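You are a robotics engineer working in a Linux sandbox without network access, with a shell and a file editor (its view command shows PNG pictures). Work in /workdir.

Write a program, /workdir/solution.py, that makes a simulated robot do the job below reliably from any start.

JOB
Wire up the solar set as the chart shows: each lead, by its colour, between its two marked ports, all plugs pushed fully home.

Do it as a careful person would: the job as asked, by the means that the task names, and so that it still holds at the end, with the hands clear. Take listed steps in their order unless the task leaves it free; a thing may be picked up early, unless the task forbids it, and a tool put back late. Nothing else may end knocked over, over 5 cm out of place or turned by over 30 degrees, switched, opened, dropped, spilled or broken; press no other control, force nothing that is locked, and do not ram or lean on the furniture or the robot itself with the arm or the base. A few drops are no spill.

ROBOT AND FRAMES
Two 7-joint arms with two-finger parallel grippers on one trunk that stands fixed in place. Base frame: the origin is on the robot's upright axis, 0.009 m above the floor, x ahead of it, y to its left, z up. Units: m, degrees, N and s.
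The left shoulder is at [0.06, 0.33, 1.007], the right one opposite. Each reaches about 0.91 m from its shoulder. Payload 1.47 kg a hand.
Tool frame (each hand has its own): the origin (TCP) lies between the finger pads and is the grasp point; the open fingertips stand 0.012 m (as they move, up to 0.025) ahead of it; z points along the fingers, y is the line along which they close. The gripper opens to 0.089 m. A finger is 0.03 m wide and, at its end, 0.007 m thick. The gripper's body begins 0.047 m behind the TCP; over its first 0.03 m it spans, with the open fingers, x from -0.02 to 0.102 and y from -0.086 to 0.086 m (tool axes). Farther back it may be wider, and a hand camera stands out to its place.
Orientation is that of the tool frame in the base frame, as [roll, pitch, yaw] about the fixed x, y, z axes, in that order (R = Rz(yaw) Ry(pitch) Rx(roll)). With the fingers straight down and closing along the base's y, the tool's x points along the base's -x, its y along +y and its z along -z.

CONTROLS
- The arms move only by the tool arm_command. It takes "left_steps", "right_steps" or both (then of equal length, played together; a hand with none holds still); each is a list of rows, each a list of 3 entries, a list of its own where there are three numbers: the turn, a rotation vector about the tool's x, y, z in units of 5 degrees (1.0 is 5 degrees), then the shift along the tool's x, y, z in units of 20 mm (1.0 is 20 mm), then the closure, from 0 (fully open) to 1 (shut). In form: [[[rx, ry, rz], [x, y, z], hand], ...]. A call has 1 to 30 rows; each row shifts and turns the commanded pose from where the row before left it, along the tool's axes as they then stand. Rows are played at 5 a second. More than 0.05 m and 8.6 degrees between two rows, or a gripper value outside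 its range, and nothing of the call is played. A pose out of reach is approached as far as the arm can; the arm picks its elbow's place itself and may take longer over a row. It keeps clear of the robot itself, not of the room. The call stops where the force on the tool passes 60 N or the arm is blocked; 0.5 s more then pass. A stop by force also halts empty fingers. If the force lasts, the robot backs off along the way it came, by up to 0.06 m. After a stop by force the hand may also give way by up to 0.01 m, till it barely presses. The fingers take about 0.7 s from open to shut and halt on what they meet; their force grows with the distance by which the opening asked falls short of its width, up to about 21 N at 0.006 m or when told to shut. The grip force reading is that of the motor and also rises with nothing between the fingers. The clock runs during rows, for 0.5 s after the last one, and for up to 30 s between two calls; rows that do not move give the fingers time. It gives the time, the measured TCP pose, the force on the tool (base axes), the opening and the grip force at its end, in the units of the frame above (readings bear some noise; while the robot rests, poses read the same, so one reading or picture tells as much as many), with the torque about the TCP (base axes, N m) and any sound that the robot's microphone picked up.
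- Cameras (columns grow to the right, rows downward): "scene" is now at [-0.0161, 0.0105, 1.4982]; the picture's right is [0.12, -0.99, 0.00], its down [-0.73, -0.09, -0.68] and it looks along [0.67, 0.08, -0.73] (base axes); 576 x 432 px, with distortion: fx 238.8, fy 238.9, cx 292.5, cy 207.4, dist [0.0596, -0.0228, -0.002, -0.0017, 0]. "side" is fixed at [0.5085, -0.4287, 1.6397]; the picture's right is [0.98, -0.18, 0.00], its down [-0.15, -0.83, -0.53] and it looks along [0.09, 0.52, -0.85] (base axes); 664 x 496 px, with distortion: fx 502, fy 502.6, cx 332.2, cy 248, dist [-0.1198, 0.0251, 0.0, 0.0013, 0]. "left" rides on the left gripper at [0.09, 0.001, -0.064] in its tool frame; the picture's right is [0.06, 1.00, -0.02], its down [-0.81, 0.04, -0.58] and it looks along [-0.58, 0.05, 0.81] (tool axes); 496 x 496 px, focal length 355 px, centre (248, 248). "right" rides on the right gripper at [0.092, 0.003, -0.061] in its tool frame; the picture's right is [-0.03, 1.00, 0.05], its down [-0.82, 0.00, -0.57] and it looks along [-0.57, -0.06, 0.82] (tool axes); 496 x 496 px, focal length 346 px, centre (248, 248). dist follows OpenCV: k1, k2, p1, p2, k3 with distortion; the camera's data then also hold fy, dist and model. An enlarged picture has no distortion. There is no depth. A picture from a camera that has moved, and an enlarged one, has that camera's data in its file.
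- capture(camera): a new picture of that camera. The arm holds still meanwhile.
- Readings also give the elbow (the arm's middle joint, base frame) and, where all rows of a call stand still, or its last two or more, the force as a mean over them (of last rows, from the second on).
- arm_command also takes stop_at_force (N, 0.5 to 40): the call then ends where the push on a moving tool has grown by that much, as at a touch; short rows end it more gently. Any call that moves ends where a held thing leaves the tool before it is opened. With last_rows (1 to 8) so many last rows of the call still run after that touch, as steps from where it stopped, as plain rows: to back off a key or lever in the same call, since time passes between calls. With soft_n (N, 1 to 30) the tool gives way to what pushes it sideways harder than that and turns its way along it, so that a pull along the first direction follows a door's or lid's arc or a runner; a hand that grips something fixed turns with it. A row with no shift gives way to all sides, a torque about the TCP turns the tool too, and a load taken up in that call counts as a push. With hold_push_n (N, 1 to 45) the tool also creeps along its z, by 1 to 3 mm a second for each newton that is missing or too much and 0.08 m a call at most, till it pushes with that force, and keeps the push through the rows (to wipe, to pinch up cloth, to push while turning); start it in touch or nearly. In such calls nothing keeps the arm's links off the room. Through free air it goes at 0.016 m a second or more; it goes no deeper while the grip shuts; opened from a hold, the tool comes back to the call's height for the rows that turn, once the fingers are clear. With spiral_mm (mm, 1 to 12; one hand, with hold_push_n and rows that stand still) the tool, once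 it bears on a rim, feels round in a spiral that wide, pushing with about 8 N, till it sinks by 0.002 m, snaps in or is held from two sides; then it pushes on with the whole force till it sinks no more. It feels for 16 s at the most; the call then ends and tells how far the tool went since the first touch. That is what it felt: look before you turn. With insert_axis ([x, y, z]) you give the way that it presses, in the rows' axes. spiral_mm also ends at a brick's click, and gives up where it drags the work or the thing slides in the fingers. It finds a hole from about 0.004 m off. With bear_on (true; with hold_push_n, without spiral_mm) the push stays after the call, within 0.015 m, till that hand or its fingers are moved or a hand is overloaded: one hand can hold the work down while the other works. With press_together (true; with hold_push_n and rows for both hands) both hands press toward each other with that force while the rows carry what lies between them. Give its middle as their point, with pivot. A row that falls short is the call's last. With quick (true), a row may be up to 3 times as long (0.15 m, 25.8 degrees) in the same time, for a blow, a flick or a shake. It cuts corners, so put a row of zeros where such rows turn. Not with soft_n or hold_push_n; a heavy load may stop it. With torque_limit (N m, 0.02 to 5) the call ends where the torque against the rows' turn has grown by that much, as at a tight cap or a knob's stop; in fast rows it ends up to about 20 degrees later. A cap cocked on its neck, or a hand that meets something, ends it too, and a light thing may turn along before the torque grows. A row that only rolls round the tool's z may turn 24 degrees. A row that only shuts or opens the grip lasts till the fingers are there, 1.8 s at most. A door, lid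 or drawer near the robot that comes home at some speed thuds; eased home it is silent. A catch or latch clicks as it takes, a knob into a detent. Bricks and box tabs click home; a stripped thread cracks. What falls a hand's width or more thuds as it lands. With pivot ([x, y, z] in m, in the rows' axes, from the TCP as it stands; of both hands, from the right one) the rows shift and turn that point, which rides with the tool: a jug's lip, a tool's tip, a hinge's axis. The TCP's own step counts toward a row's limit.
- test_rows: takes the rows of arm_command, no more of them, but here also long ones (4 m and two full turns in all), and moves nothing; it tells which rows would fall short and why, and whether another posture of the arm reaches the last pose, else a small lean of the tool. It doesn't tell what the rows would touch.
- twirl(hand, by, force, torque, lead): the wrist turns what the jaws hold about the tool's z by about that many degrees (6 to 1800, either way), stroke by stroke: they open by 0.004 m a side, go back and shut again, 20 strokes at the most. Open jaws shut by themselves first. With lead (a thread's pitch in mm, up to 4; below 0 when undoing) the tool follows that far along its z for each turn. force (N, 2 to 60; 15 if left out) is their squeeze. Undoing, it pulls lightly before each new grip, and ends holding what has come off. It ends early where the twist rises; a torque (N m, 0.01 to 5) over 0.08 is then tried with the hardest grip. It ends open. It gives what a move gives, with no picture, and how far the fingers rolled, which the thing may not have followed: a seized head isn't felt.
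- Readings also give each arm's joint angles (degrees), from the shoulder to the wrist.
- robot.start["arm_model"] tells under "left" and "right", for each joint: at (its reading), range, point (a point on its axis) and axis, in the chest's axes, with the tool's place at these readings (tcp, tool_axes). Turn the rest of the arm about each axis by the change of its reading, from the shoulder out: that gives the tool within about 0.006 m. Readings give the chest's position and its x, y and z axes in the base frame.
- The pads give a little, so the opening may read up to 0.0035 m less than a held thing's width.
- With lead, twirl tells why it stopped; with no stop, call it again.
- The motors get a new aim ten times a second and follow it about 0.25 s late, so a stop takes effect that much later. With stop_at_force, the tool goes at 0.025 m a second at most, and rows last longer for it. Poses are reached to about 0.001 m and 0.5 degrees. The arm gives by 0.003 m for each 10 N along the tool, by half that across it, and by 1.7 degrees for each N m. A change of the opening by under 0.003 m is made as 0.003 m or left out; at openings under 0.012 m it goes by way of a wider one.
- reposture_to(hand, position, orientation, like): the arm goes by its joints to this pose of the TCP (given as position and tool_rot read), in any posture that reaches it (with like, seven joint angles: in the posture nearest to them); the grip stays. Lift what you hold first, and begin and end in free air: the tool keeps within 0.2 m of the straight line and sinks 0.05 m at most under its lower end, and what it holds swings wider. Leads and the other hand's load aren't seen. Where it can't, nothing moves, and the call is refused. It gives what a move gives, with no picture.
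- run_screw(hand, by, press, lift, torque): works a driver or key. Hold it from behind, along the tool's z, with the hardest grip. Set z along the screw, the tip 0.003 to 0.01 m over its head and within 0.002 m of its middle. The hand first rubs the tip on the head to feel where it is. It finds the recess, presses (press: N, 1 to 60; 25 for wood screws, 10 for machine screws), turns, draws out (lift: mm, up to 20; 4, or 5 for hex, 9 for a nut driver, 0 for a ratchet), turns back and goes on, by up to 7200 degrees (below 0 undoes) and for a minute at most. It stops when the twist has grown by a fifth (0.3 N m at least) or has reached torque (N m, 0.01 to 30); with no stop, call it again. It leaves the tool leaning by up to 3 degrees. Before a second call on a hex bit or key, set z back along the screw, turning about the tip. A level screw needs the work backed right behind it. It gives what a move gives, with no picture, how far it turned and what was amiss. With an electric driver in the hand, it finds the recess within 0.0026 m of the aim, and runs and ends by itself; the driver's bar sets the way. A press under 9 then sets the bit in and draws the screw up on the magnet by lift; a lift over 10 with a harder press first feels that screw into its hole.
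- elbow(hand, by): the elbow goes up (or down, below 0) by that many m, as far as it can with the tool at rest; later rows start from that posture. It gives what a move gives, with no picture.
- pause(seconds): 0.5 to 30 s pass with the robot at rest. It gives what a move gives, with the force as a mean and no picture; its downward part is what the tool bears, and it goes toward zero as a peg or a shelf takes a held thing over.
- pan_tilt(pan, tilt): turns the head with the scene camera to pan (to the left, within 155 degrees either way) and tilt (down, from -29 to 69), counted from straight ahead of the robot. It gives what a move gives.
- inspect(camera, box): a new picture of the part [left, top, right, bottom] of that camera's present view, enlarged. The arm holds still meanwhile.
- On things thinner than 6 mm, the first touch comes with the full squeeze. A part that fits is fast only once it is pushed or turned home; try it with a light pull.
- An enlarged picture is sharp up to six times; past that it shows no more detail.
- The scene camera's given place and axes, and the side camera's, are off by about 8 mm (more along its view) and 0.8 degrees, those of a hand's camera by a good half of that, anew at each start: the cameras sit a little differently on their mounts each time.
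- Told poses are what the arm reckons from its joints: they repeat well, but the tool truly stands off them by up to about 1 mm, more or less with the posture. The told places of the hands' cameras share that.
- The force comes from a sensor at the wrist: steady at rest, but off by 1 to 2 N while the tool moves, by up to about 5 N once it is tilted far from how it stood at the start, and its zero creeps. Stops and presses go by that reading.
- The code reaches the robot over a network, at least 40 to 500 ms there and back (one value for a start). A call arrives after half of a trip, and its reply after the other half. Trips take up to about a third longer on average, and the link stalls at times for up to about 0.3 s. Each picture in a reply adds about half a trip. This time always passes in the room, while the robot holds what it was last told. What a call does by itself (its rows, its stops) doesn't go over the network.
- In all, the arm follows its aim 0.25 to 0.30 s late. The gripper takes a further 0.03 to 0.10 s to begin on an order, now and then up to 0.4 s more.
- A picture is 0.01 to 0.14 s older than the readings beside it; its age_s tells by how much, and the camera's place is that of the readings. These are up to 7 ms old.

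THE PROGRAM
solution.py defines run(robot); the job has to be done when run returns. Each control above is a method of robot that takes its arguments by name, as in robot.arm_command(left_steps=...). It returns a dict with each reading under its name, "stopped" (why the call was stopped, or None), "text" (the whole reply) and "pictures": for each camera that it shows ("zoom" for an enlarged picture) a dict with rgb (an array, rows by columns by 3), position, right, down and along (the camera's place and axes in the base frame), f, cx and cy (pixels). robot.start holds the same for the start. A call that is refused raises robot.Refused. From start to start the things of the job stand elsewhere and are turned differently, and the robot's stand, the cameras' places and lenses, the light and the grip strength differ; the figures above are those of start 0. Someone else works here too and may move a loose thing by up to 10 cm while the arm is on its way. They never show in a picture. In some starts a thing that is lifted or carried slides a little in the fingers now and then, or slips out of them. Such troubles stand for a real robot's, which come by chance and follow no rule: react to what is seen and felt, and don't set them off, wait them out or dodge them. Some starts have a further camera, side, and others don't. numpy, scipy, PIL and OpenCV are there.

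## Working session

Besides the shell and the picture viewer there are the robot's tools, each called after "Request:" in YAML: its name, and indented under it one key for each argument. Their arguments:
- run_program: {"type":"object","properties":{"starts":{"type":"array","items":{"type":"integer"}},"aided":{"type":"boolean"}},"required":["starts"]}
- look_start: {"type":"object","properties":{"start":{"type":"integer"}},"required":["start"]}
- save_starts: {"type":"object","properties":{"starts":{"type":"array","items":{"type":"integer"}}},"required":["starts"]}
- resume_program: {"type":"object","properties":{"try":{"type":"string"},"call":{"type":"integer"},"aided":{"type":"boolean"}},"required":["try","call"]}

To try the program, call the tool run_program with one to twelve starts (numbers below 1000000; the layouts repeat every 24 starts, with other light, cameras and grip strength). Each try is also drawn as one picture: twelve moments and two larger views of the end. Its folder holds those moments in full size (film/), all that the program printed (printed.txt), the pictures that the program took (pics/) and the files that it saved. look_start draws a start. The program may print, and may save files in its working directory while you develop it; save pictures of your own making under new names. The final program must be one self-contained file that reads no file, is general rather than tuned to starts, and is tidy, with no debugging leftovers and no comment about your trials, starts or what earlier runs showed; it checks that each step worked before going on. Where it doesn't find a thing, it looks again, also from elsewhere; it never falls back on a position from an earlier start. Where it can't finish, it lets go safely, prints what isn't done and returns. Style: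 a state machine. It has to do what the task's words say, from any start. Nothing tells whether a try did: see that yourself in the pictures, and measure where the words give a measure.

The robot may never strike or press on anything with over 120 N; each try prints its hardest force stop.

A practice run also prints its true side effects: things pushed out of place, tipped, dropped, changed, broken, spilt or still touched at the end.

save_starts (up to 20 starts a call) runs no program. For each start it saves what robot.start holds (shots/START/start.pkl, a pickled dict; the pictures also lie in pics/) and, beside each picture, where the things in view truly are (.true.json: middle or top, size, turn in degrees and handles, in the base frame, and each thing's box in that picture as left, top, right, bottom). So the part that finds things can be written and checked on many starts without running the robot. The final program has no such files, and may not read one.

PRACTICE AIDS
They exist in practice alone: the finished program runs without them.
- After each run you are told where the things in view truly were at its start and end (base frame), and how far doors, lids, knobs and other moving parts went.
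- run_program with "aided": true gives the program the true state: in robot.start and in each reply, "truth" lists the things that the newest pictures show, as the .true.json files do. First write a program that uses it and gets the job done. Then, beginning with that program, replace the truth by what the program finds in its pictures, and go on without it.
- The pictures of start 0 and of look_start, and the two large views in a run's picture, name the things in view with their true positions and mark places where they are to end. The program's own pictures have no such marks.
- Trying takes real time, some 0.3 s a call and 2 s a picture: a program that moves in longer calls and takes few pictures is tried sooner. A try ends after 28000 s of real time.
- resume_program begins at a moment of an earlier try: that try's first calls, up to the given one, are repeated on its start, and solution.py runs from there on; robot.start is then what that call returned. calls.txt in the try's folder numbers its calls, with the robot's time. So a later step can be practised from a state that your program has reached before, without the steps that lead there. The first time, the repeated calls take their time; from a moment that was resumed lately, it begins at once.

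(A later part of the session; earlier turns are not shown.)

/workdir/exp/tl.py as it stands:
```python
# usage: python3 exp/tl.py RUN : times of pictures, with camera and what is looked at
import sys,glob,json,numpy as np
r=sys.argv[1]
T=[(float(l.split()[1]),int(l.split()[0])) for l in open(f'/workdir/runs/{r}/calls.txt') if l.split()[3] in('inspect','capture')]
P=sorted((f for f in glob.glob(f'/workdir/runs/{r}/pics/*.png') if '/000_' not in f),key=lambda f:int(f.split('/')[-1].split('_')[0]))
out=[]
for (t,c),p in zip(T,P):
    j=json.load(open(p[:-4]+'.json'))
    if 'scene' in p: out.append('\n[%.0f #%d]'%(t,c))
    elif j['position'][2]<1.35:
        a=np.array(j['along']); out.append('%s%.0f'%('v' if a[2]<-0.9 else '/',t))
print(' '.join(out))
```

Request:
run_program:
  starts: [144,145,146,147,148,149,150,151,152,153,154,155]

```text
start 144: the program ran to its end; ended at 1037 s after 930 calls; force stops 0; side effects: none; picture: runs/059_start144/film.png
truly, at the start (base frame, m): yellow lead middle [0.524, 0.37, 0.734]; yellow plug middle [0.499, 0.512, 0.737], turned 10.0 degrees; yellow plug middle [0.541, 0.23, 0.737], turned -157.0 degrees; red lead middle [0.586, 0.326, 0.734]; red plug middle [0.569, 0.461, 0.737], turned -19.0 degrees; red plug middle [0.634, 0.198, 0.737], turned -136.0 degrees; blue lead middle [0.551, 0.073, 0.734]; blue plug middle [0.498, 0.351, 0.737], turned 9.0 degrees; blue plug middle [0.565, -0.209, 0.737], turned -176.0 degrees; green lead middle [0.614, -0.032, 0.734]; green plug middle [0.634, 0.163, 0.737], turned -1.0 degrees; green plug middle [0.651, -0.214, 0.737], turned -143.0 degrees; black lead middle [0.672, -0.095, 0.734]; black plug middle [0.68, 0.043, 0.736], turned -23.0 degrees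; black plug middle [0.679, -0.234, 0.736], turned -169.0 degrees
truly, at the end (base frame, m): yellow lead middle [0.566, 0.416, 0.759]; yellow plug middle [0.629, 0.488, 0.769], turned -83.0 degrees; yellow plug middle [0.645, 0.348, 0.769], turned -83.0 degrees; red lead middle [0.584, 0.244, 0.756]; red plug middle [0.652, 0.291, 0.77], turned -83.0 degrees; red plug middle [0.665, 0.195, 0.769], turned -83.0 degrees; blue lead middle [0.594, -0.069, 0.746]; blue plug middle [0.671, 0.146, 0.769], turned -83.0 degrees; blue plug middle [0.72, -0.261, 0.77], turned -83.0 degrees; green lead middle [0.609, -0.04, 0.749]; green plug middle [0.677, 0.096, 0.769], turned -83.0 degrees; green plug middle [0.706, -0.152, 0.769], turned -83.0 degrees; black lead middle [0.615, -0.027, 0.763]; black plug middle [0.683, 0.047, 0.77], turned -83.0 degrees; black plug middle [0.69, -0.053, 0.772], turned -83.0 degrees

start 145: the program ran to its end; ended at 1400 s after 1071 calls; force stops 0; side effects: none; picture: runs/059_start145/film.png
truly, at the start (base frame, m): yellow lead middle [0.61, 0.245, 0.751]; yellow plug middle [0.611, 0.387, 0.754], turned -17.0 degrees; yellow plug middle [0.643, 0.104, 0.754], turned -162.0 degrees; red lead middle [0.664, 0.142, 0.751]; red plug middle [0.717, 0.271, 0.754], turned -36.0 degrees; red plug middle [0.652, 0.004, 0.754], turned -163.0 degrees; blue lead middle [0.624, -0.083, 0.75]; blue plug middle [0.556, 0.194, 0.754], turned 14.0 degrees; blue plug middle [0.69, -0.361, 0.754], turned -167.0 degrees; green lead middle [0.611, -0.204, 0.752]; green plug middle [0.643, -0.012, 0.754], turned 11.0 degrees; green plug middle [0.601, -0.394, 0.754], turned -164.0 degrees; black lead middle [0.623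, -0.284, 0.751]; black plug middle [0.664, -0.144, 0.753], turned -25.0 degrees; black plug middle [0.644, -0.423, 0.752], turned -160.0 degrees
truly, at the end (base frame, m): yellow lead middle [0.623, 0.251, 0.778]; yellow plug middle [0.695, 0.322, 0.786], turned -89.0 degrees; yellow plug middle [0.696, 0.181, 0.786], turned -89.0 degrees; red lead middle [0.624, 0.085, 0.776]; red plug middle [0.697, 0.123, 0.786], turned -89.0 degrees; red plug middle [0.7, 0.026, 0.786], turned -89.0 degrees; blue lead middle [0.603, -0.229, 0.763]; blue plug middle [0.701, -0.023, 0.786], turned -89.0 degrees; blue plug middle [0.707, -0.433, 0.786], turned -89.0 degrees; green lead middle [0.62, -0.2, 0.767]; green plug middle [0.702, -0.073, 0.786], turned -88.0 degrees; green plug middle [0.705, -0.323, 0.786], turned -89.0 degrees; black lead middle [0.622, -0.178, 0.777]; black plug middle [0.703, -0.122, 0.786], turned -89.0 degrees; black plug middle [0.7, -0.223, 0.787], turned -89.0 degrees

start 146: the program ran to its end; ended at 1440 s after 1030 calls; force stops 0; side effects: none; picture: runs/059_start146/film.png
truly, at the start (base frame, m): yellow lead middle [0.559, 0.538, 0.737]; yellow plug middle [0.504, 0.667, 0.74], turned 11.0 degrees; yellow plug middle [0.645, 0.429, 0.74], turned -166.0 degrees; red lead middle [0.564, 0.458, 0.739]; red plug middle [0.607, 0.593, 0.74], turned -27.0 degrees; red plug middle [0.58, 0.321, 0.74], turned -148.0 degrees; blue lead middle [0.555, 0.148, 0.737]; blue plug middle [0.494, 0.406, 0.74], turned -22.0 degrees; blue plug middle [0.607, -0.122, 0.74], turned -173.0 degrees; green lead middle [0.641, -0.001, 0.737]; green plug middle [0.632, 0.194, 0.74], turned 16.0 degrees; green plug middle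 [0.694, -0.188, 0.74], turned -151.0 degrees; black lead middle [0.639, 0.093, 0.74]; black plug middle [0.687, 0.221, 0.738], turned -10.0 degrees; black plug middle [0.683, -0.019, 0.739], turned -127.0 degrees
truly, at the end (base frame, m): yellow lead middle [0.551, 0.529, 0.763]; yellow plug middle [0.606, 0.615, 0.773], turned -77.0 degrees; yellow plug middle [0.635, 0.477, 0.773], turned -78.0 degrees; red lead middle [0.582, 0.366, 0.764]; red plug middle [0.648, 0.421, 0.773], turned -77.0 degrees; red plug middle [0.67, 0.328, 0.773], turned -77.0 degrees; blue lead middle [0.626, 0.055, 0.749]; blue plug middle [0.681, 0.279, 0.773], turned -77.0 degrees; blue plug middle [0.77, -0.122, 0.773], turned -77.0 degrees; green lead middle [0.639, 0.092, 0.753]; green plug middle [0.692, 0.23, 0.773], turned -77.0 degrees; green plug middle [0.746, -0.014, 0.773], turned -78.0 degrees; black lead middle [0.636, 0.112, 0.762]; black plug middle [0.703, 0.18, 0.772], turned -77.0 degrees; black plug middle [0.722, 0.083, 0.773], turned -77.0 degrees

start 147: the program ran to its end; ended at 1137 s after 932 calls; force stops 0; side effects: none; picture: runs/059_start147/film.png
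truly, at the start (base frame, m): yellow lead middle [0.661, -0.146, 0.753]; yellow plug middle [0.756, -0.043, 0.756], turned -48.0 degrees; yellow plug middle [0.584, -0.256, 0.756], turned 112.0 degrees; red lead middle [0.675, -0.158, 0.753]; red plug middle [0.769, -0.068, 0.756], turned -63.0 degrees; red plug middle [0.649, -0.293, 0.756], turned 178.0 degrees; blue lead middle [0.452, -0.344, 0.751]; blue plug middle [0.589, -0.161, 0.756], turned -97.0 degrees; blue plug middle [0.287, -0.533, 0.756], turned 112.0 degrees; green lead middle [0.396, -0.527, 0.752]; green plug middle [0.528, -0.385, 0.756], turned -27.0 degrees; green plug middle [0.237, -0.644, 0.756], turned 128.0 degrees; black lead middle [0.4, -0.556, 0.752]; black plug middle [0.523, -0.474, 0.754], turned -61.0 degrees; black plug middle [0.328, -0.676, 0.754], turned 171.0 degrees; red thumb nut middle [0.157, -0.972, 0.759], turned 11.0 degrees
truly, at the end (base frame, m): yellow lead middle [0.739, -0.107, 0.772]; yellow plug middle [0.831, -0.1, 0.789], turned -128.0 degrees; yellow plug middle [0.745, -0.211, 0.789], turned -128.0 degrees; red lead middle [0.623, -0.244, 0.78]; red plug middle [0.709, -0.258, 0.789], turned -128.0 degrees; red plug middle [0.653, -0.332, 0.789], turned -127.0 degrees; blue lead middle [0.419, -0.476, 0.766]; blue plug middle [0.621, -0.373, 0.789], turned -127.0 degrees; blue plug middle [0.37, -0.699, 0.789], turned -128.0 degrees; green lead middle [0.445, -0.463, 0.77]; green plug middle [0.589, -0.414, 0.789], turned -127.0 degrees; green plug middle [0.437, -0.611, 0.789], turned -128.0 degrees; black lead middle [0.46, -0.449, 0.78]; black plug middle [0.558, -0.454, 0.79], turned -129.0 degrees; black plug middle [0.496, -0.531, 0.79],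 turned -127.0 degrees

start 148: the program ran to its end; ended at 1618 s after 1187 calls; force stops 0; side effects: none; picture: runs/059_start148/film.png
truly, at the start (base frame, m): yellow lead middle [0.651, 0.195, 0.743]; yellow plug middle [0.68, 0.336, 0.746], turned 3.0 degrees; yellow plug middle [0.625, 0.052, 0.746], turned 174.0 degrees; red lead middle [0.676, 0.04, 0.743]; red plug middle [0.674, 0.184, 0.746], turned 15.0 degrees; red plug middle [0.653, -0.102, 0.746], turned 157.0 degrees; blue lead middle [0.527, 0.01, 0.743]; blue plug middle [0.59, 0.264, 0.746], turned -64.0 degrees; blue plug middle [0.522, -0.259, 0.746], turned -140.0 degrees; green lead middle [0.561, -0.239, 0.743]; green plug middle [0.563, -0.04, 0.746], turned 1.0 degrees; green plug middle [0.527, -0.436, 0.746], turned 175.0 degrees; black lead middle [0.625, -0.331, 0.743]; black plug middle [0.674, -0.19, 0.745], turned -17.0 degrees; black plug middle [0.578, -0.472, 0.745], turned 171.0 degrees
truly, at the end (base frame, m): yellow lead middle [0.656, 0.217, 0.766]; yellow plug middle [0.738, 0.277, 0.78], turned -98.0 degrees; yellow plug middle [0.717, 0.139, 0.779], turned -98.0 degrees; red lead middle [0.629, 0.054, 0.766]; red plug middle [0.709, 0.08, 0.78], turned -98.0 degrees; red plug middle [0.696, -0.013, 0.78], turned -98.0 degrees; blue lead middle [0.589, -0.239, 0.759]; blue plug middle [0.689, -0.064, 0.78], turned -98.0 degrees; blue plug middle [0.63, -0.47, 0.779], turned -99.0 degrees; green lead middle [0.581, -0.225, 0.762]; green plug middle [0.682, -0.114, 0.78], turned -98.0 degrees; green plug middle [0.646, -0.361, 0.78], turned -98.0 degrees; black lead middle [0.588, -0.208, 0.767]; black plug middle [0.674, -0.165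, 0.779], turned -99.0 degrees; black plug middle [0.657, -0.262, 0.781], turned -96.0 degrees

start 149: the program ran to its end; ended at 1329 s after 967 calls; force stops 0; side effects: none; picture: runs/059_start149/film.png
truly, at the start (base frame, m): yellow lead middle [0.744, -0.105, 0.737]; yellow plug middle [0.851, -0.008, 0.738], turned -49.0 degrees; yellow plug middle [0.641, -0.208, 0.739], turned 137.0 degrees; red lead middle [0.702, -0.158, 0.738]; red plug middle [0.765, -0.03, 0.738], turned -21.0 degrees; red plug middle [0.641, -0.285, 0.738], turned 143.0 degrees; blue lead middle [0.601, -0.326, 0.735]; blue plug middle [0.68, -0.078, 0.738], turned -41.0 degrees; blue plug middle [0.493, -0.57, 0.738], turned 131.0 degrees; green lead middle [0.403, -0.484, 0.735]; green plug middle [0.553, -0.367, 0.738], turned -61.0 degrees; green plug middle [0.34, -0.658, 0.738], turned 177.0 degrees; black lead middle [0.405, -0.565, 0.735]; black plug middle [0.485, -0.457, 0.736], turned -50.0 degrees; black plug middle [0.438, -0.681, 0.737], turned -136.0 degrees
truly, at the end (base frame, m): yellow lead middle [0.737, -0.138, 0.758]; yellow plug middle [0.837, -0.093, 0.77], turned -35.0 degrees; yellow plug middle [0.754, -0.208, 0.77], turned 10.0 degrees; red lead middle [0.662, -0.238, 0.758]; red plug middle [0.722, -0.254, 0.769], turned -126.0 degrees; red plug middle [0.667, -0.337, 0.77], turned -125.0 degrees; blue lead middle [0.459, -0.479, 0.748]; blue plug middle [0.639, -0.377, 0.77], turned -124.0 degrees; blue plug middle [0.404, -0.712, 0.769], turned -125.0 degrees; green lead middle [0.471, -0.473, 0.75]; green plug middle [0.612, -0.417, 0.769], turned -124.0 degrees; green plug middle [0.467, -0.621, 0.77],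 turned -126.0 degrees; black lead middle [0.484, -0.456, 0.754]; black plug middle [0.584, -0.456, 0.769], turned -125.0 degrees; black plug middle [0.517, -0.535, 0.775], turned -125.0 degrees

start 150: the program ran to its end; ended at 1628 s after 1243 calls; force stops 0; side effects: none; picture: runs/059_start150/film.png
truly, at the start (base frame, m): yellow lead middle [0.66, 0.318, 0.745]; yellow plug middle [0.651, 0.463, 0.748], turned 2.0 degrees; yellow plug middle [0.665, 0.173, 0.748], turned 177.0 degrees; red lead middle [0.641, 0.177, 0.745]; red plug middle [0.627, 0.322, 0.748], turned 7.0 degrees; red plug middle [0.652, 0.032, 0.748], turned -177.0 degrees; blue lead middle [0.529, 0.027, 0.743]; blue plug middle [0.571, 0.308, 0.748], turned -11.0 degrees; blue plug middle [0.557, -0.24, 0.748], turned -138.0 degrees; green lead middle [0.608, -0.141, 0.745]; green plug middle [0.62, 0.059, 0.748], turned -14.0 degrees; green plug middle [0.578, -0.336, 0.748], turned 153.0 degrees; black lead middle [0.634, -0.243, 0.745]; black plug middle [0.65, -0.105, 0.746], turned -21.0 degrees; black plug middle [0.689, -0.376, 0.747], turned -155.0 degrees
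truly, at the end (base frame, m): yellow lead middle [0.635, 0.317, 0.786]; yellow plug middle [0.691, 0.407, 0.781], turned -87.0 degrees; yellow plug middle [0.694, 0.266, 0.78], turned -86.0 degrees; red lead middle [0.638, 0.192, 0.779]; red plug middle [0.696, 0.209, 0.781], turned -91.0 degrees; red plug middle [0.701, 0.113, 0.781], turned -89.0 degrees; blue lead middle [0.611, -0.139, 0.757]; blue plug middle [0.702, 0.063, 0.781], turned -88.0 degrees; blue plug middle [0.715, -0.347, 0.78], turned -88.0 degrees; green lead middle [0.624, -0.119, 0.761]; green plug middle [0.704, 0.012, 0.781], turned -88.0 degrees; green plug middle [0.711, -0.237, 0.78], turned -89.0 degrees; black lead middle [0.625, -0.09, 0.771]; black plug middle [0.705, -0.038, 0.78], turned -89.0 degrees; black plug middle [0.702, -0.137, 0.784], turned -89.0 degrees

start 151: the program ran to its end; ended at 1258 s after 1084 calls; force stops 0; side effects: none; picture: runs/059_start151/film.png
truly, at the start (base frame, m): yellow lead middle [0.676, 0.207, 0.749]; yellow plug middle [0.68, 0.345, 0.751], turned -23.0 degrees; yellow plug middle [0.662, 0.074, 0.751], turned 137.0 degrees; red lead middle [0.645, 0.322, 0.748]; red plug middle [0.638, 0.467, 0.751], turned 3.0 degrees; red plug middle [0.652, 0.177, 0.751], turned -177.0 degrees; blue lead middle [0.561, 0.032, 0.748]; blue plug middle [0.614, 0.311, 0.751], turned -16.0 degrees; blue plug middle [0.522, -0.251, 0.751], turned 176.0 degrees; green lead middle [0.605, -0.136, 0.748]; green plug middle [0.639, 0.047, 0.751], turned -55.0 degrees; green plug middle [0.589, -0.336, 0.751], turned 168.0 degrees; black lead middle [0.63, -0.241, 0.748]; black plug middle [0.68, -0.102, 0.75], turned -30.0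 degrees; black plug middle [0.621, -0.387, 0.75], turned -176.0 degrees
truly, at the end (base frame, m): yellow lead middle [0.623, 0.336, 0.772]; yellow plug middle [0.691, 0.411, 0.784], turned -89.0 degrees; yellow plug middle [0.691, 0.27, 0.784], turned -90.0 degrees; red lead middle [0.616, 0.171, 0.772]; red plug middle [0.691, 0.213, 0.783], turned -90.0 degrees; red plug middle [0.694, 0.116, 0.784], turned -89.0 degrees; blue lead middle [0.593, -0.139, 0.76]; blue plug middle [0.694, 0.066, 0.784], turned -89.0 degrees; blue plug middle [0.697, -0.343, 0.784], turned -90.0 degrees; green lead middle [0.612, -0.116, 0.764]; green plug middle [0.695, 0.016, 0.784], turned -89.0 degrees; green plug middle [0.696, -0.233, 0.784], turned -89.0 degrees; black lead middle [0.62, -0.101, 0.773]; black plug middle [0.695, -0.033, 0.783], turned -89.0 degrees; black plug middle [0.694, -0.134, 0.782], turned -86.0 degrees

start 152: the program ran to its end; ended at 1193 s after 907 calls; force stops 0; side effects: none; picture: runs/059_start152/film.png
truly, at the start (base frame, m): yellow lead middle [0.577, -0.257, 0.74]; yellow plug middle [0.592, -0.12, 0.743], turned -2.0 degrees; yellow plug middle [0.501, -0.324, 0.743], turned 90.0 degrees; red lead middle [0.602, -0.31, 0.74]; red plug middle [0.711, -0.215, 0.743], turned -45.0 degrees; red plug middle [0.484, -0.396, 0.743], turned 125.0 degrees; blue lead middle [0.385, -0.405, 0.739]; blue plug middle [0.566, -0.184, 0.743], turned -40.0 degrees; blue plug middle [0.191, -0.615, 0.743], turned 138.0 degrees; green lead middle [0.309, -0.582, 0.74]; green plug middle [0.439, -0.435, 0.743], turned -31.0 degrees; green plug middle [0.144, -0.692, 0.743], turned 116.0 degrees; black lead middle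 [0.371, -0.599, 0.739]; black plug middle [0.452, -0.48, 0.741], turned -25.0 degrees; black plug middle [0.268, -0.702, 0.741], turned 141.0 degrees
truly, at the end (base frame, m): yellow lead middle [0.666, -0.183, 0.768]; yellow plug middle [0.762, -0.181, 0.776], turned -130.0 degrees; yellow plug middle [0.671, -0.288, 0.776], turned -130.0 degrees; red lead middle [0.547, -0.315, 0.765]; red plug middle [0.634, -0.333, 0.775], turned -130.0 degrees; red plug middle [0.573, -0.406, 0.776], turned -130.0 degrees; blue lead middle [0.331, -0.535, 0.752]; blue plug middle [0.541, -0.445, 0.776], turned -130.0 degrees; blue plug middle [0.276, -0.758, 0.776], turned -130.0 degrees; green lead middle [0.362, -0.527, 0.757]; green plug middle [0.508, -0.484, 0.776], turned -130.0 degrees; green plug middle [0.347, -0.674, 0.776], turned -130.0 degrees; black lead middle [0.377, -0.515, 0.768]; black plug middle [0.476, -0.522, 0.776], turned -130.0 degrees; black plug middle [0.408, -0.595, 0.778], turned -129.0 degrees

start 153: the program ran to its end; ended at 1611 s after 1108 calls; force stops 0; side effects: none; picture: runs/059_start153/film.png
truly, at the start (base frame, m): yellow lead middle [0.709, 0.274, 0.74]; yellow plug middle [0.708, 0.41, 0.742], turned 28.0 degrees; yellow plug middle [0.679, 0.134, 0.742], turned 175.0 degrees; red lead middle [0.609, 0.29, 0.74]; red plug middle [0.67, 0.417, 0.742], turned -34.0 degrees; red plug middle [0.611, 0.152, 0.742], turned -159.0 degrees; blue lead middle [0.559, 0.049, 0.739]; blue plug middle [0.553, 0.306, 0.742], turned -34.0 degrees; blue plug middle [0.563, -0.222, 0.742], turned 174.0 degrees; green lead middle [0.61, -0.203, 0.739]; green plug middle [0.647, -0.009, 0.742], turned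 -13.0 degrees; green plug middle [0.629, -0.395, 0.742], turned -157.0 degrees; black lead middle [0.702, -0.08, 0.739]; black plug middle [0.65, 0.053, 0.741], turned 36.0 degrees; black plug middle [0.685, -0.222, 0.741], turned 153.0 degrees
truly, at the end (base frame, m): yellow lead middle [0.641, 0.366, 0.764]; yellow plug middle [0.712, 0.433, 0.774], turned -90.0 degrees; yellow plug middle [0.71, 0.291, 0.774], turned -90.0 degrees; red lead middle [0.635, 0.187, 0.765]; red plug middle [0.711, 0.235, 0.774], turned -89.0 degrees; red plug middle [0.713, 0.136, 0.774], turned -90.0 degrees; blue lead middle [0.611, -0.118, 0.751]; blue plug middle [0.713, 0.087, 0.774], turned -90.0 degrees; blue plug middle [0.713, -0.322, 0.774], turned -90.0 degrees; green lead middle [0.627, -0.087, 0.759]; green plug middle [0.713, 0.039, 0.774], turned -91.0 degrees; green plug middle [0.713, -0.212, 0.774], turned -90.0 degrees; black lead middle [0.633, -0.064, 0.761]; black plug middle [0.713, -0.01, 0.774], turned -91.0 degrees; black plug middle [0.708, -0.112, 0.775], turned -90.0 degrees

start 154: the program ran to its end; ended at 1993 s after 1696 calls; force stops 0; side effects: none; picture: runs/059_start154/film.png
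truly, at the start (base frame, m): yellow lead middle [0.575, 0.142, 0.75]; yellow plug middle [0.567, 0.287, 0.752], turned 4.0 degrees; yellow plug middle [0.584, -0.002, 0.752], turned -178.0 degrees; red lead middle [0.674, 0.12, 0.75]; red plug middle [0.702, 0.248, 0.752], turned -29.0 degrees; red plug middle [0.676, -0.016, 0.752], turned 175.0 degrees; blue lead middle [0.586, -0.082, 0.749]; blue plug middle [0.624, 0.201, 0.752], turned -8.0 degrees; blue plug middle [0.542, -0.363, 0.752], turned 172.0 degrees; green lead middle [0.614, -0.307, 0.749]; green plug middle [0.689, -0.13, 0.752], turned -33.0 degrees; green plug middle [0.565, -0.486, 0.752], turned -172.0 degrees; black lead middle [0.6, -0.326, 0.75]; black plug middle [0.59, -0.185, 0.751], turned -15.0 degrees; black plug middle [0.643, -0.455, 0.751], turned 167.0 degrees
truly, at the end (base frame, m): yellow lead middle [0.642, 0.225, 0.776]; yellow plug middle [0.719, 0.289, 0.784], turned -94.0 degrees; yellow plug middle [0.707, 0.147, 0.784], turned -94.0 degrees; red lead middle [0.627, 0.058, 0.774]; red plug middle [0.703, 0.091, 0.784], turned -94.0 degrees; red plug middle [0.698, -0.008, 0.784], turned -94.0 degrees; blue lead middle [0.578, -0.251, 0.761]; blue plug middle [0.695, -0.056, 0.784], turned -94.0 degrees; blue plug middle [0.665, -0.464, 0.784], turned -95.0 degrees; green lead middle [0.603, -0.237, 0.766]; green plug middle [0.691, -0.105, 0.784], turned -91.0 degrees; green plug middle [0.673, -0.355, 0.784], turned -94.0 degrees; black lead middle [0.58, -0.208, 0.765]; black plug middle [0.688, -0.153, 0.784], turned 85.0 degrees; black plug middle [0.577, -0.327, 0.754], turned 47.0 degrees
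Not done: no plug is home in WEATHER RADIO POWER

start 155: the program ran to its end; ended at 1356 s after 1132 calls; force stops 0; side effects: none; picture: runs/059_start155/film.png
truly, at the start (base frame, m): yellow lead middle [0.612, 0.401, 0.746]; yellow plug middle [0.582, 0.539, 0.748], turned 28.0 degrees; yellow plug middle [0.619, 0.256, 0.748], turned -175.0 degrees; red lead middle [0.629, 0.27, 0.748]; red plug middle [0.577, 0.402, 0.749], turned 7.0 degrees; red plug middle [0.69, 0.142, 0.748], turned -146.0 degrees; blue lead middle [0.678, 0.154, 0.745]; blue plug middle [0.632, 0.433, 0.748], turned 14.0 degrees; blue plug middle [0.693, -0.128, 0.748], turned -170.0 degrees; green lead middle [0.596, -0.102, 0.745]; green plug middle [0.548, 0.092, 0.748], turned 20.0 degrees; green plug middle [0.626, -0.298, 0.748], turned 170.0 degrees; black lead middle [0.648, -0.12, 0.745]; black plug middle [0.643, 0.025, 0.747], turned -9.0 degrees; black plug middle [0.697, -0.251, 0.747], turned -165.0 degrees
truly, at the end (base frame, m): yellow lead middle [0.625, 0.41, 0.774]; yellow plug middle [0.696, 0.48, 0.781], turned -88.0 degrees; yellow plug middle [0.7, 0.34, 0.781], turned -88.0 degrees; red lead middle [0.628, 0.218, 0.773]; red plug middle [0.701, 0.281, 0.782], turned -86.0 degrees; red plug middle [0.705, 0.186, 0.782], turned -88.0 degrees; blue lead middle [0.617, -0.054, 0.761]; blue plug middle [0.707, 0.136, 0.781], turned -88.0 degrees; blue plug middle [0.719, -0.274, 0.781], turned -89.0 degrees; green lead middle [0.627, -0.046, 0.765]; green plug middle [0.708, 0.085, 0.781], turned -88.0 degrees; green plug middle [0.715, -0.164, 0.781], turned -89.0 degrees; black lead middle [0.636, -0.034, 0.769]; black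 plug middle [0.71, 0.035, 0.781], turned -88.0 degrees; black plug middle [0.71, -0.065, 0.781], turned -88.0 degrees
```

```bash
cd /workdir; python3 exp/tl.py 059_start154 2>&1 | tail -40 | cut -c1-900; cat exp/surv.py | head -30
```

```text
[224 #205] v232 
[262 #231] v269 v272 v278 v291 v298 v298 v323 
[328 #288] v335 v350 v359 v360 v384 
[389 #339] v398 v400 v404 v406 v411 v426 v436 v436 v455 v465 v468 v470 
[476 #420] v482 v497 v504 v504 v526 v536 v539 
[544 #483] v550 v562 v567 
[588 #519] v597 
[602 #532] v611 v622 v631 v631 v658 
[665 #581] v672 
[678 #593] v685 
[716 #621] v725 
[754 #648] v763 v777 v785 v786 v809 v834 v836 v839 
[846 #730] v853 
[884 #759] v891 
[929 #789] v936 
[970 #819] v978 
[984 #832] v991 v994 v999 v1012 v1021 v1021 v1045 
[1052 #890] v1058 v1072 v1079 v1079 v1104 
[1110 #941] v1118 v1129 v1139 v1139 v1163 
[1170 #988] v1176 v1180 v1185 
[1192 #1008] v1199 
[1232 #1037] v1239 v1250 v1258 v1258 v1283 
[1291 #1085] v1299 v1303 
[1306 #1102] v1314 v1318 
[1321 #1118] v1328 v1331 v1335 
[1342 #1138] v1351 
[1380 #1164] v1387 v1399 v1404 
[1421 #1198] v1430 v1441 v1445 
[1463 #1233] v1471 v1483 v1490 v1491 v1515 
[1522 #1282] v1529 
[1558 #1308] v1565 
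[1570 #1321] v1577 v1582 
[1608 #1349] v1616 
[1646 #1376] v1653 
[1682 #1403] v1689 v1701 v1705 
[1724 #1438] v1731 v1743 v1747 
[1764 #1473] v1772 
[1802 #1502] v1810 v1824 v1830 
[1859 #1541] v1866 v1869 v1872 v1874 v1877 v1880 v1883 v1886 v1889 v1892 v1896 v1898 v1913 v1916 v1920 v1923 v1925 v1928 v1931 v1934 v1936 v1940 v1942 v1945 v1972 v1974 v1977 v1980 v1983 v1985 
[1993 #1692]
# usage: python3 exp/surv.py RUN which(0-3, or several) t0 t1 [every] : the head's enlarged views of each survey
import sys,glob
r,which,a,b=sys.argv[1],sys.argv[2],float(sys.argv[3]),float(sys.argv[4])
T=[float(l.split()[1]) for l in open(f'/workdir/runs/{r}/calls.txt') if l.split()[3] in('inspect','capture')]
P=sorted((f for f in glob.glob(f'/workdir/runs/{r}/pics/*.png') if '/000_' not in f),key=lambda f:int(f.split('/')[-1].split('_')[0]))
import cv2,numpy as np
cols=int(sys.argv[5]); w=int(sys.argv[6])
ims=[]
for i,(t,p) in enumerate(zip(T,P)):
    if 'scene' in p and a<=t<=b:
        for k in which:
            im=cv2.imread(P[i+1+int(k)]); im=cv2.resize(im,(w,w*3//4),interpolation=cv2.INTER_AREA)
            cv2.putText(im,'%.0f'%t,(4,14),0,0.5,(0,255,255),1); ims.append(im)
while len(ims)%cols: ims.append(ims[0]*0)
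cv2.imwrite('/tmp/m.png',np.vstack([np.hstack(ims[i:i+cols]) for i in range(0,len(ims),cols)]))
```

```bash
cd /workdir && python3 exp/surv.py 059_start154 2 0 1250 5 380
```

```text
(no output)
```

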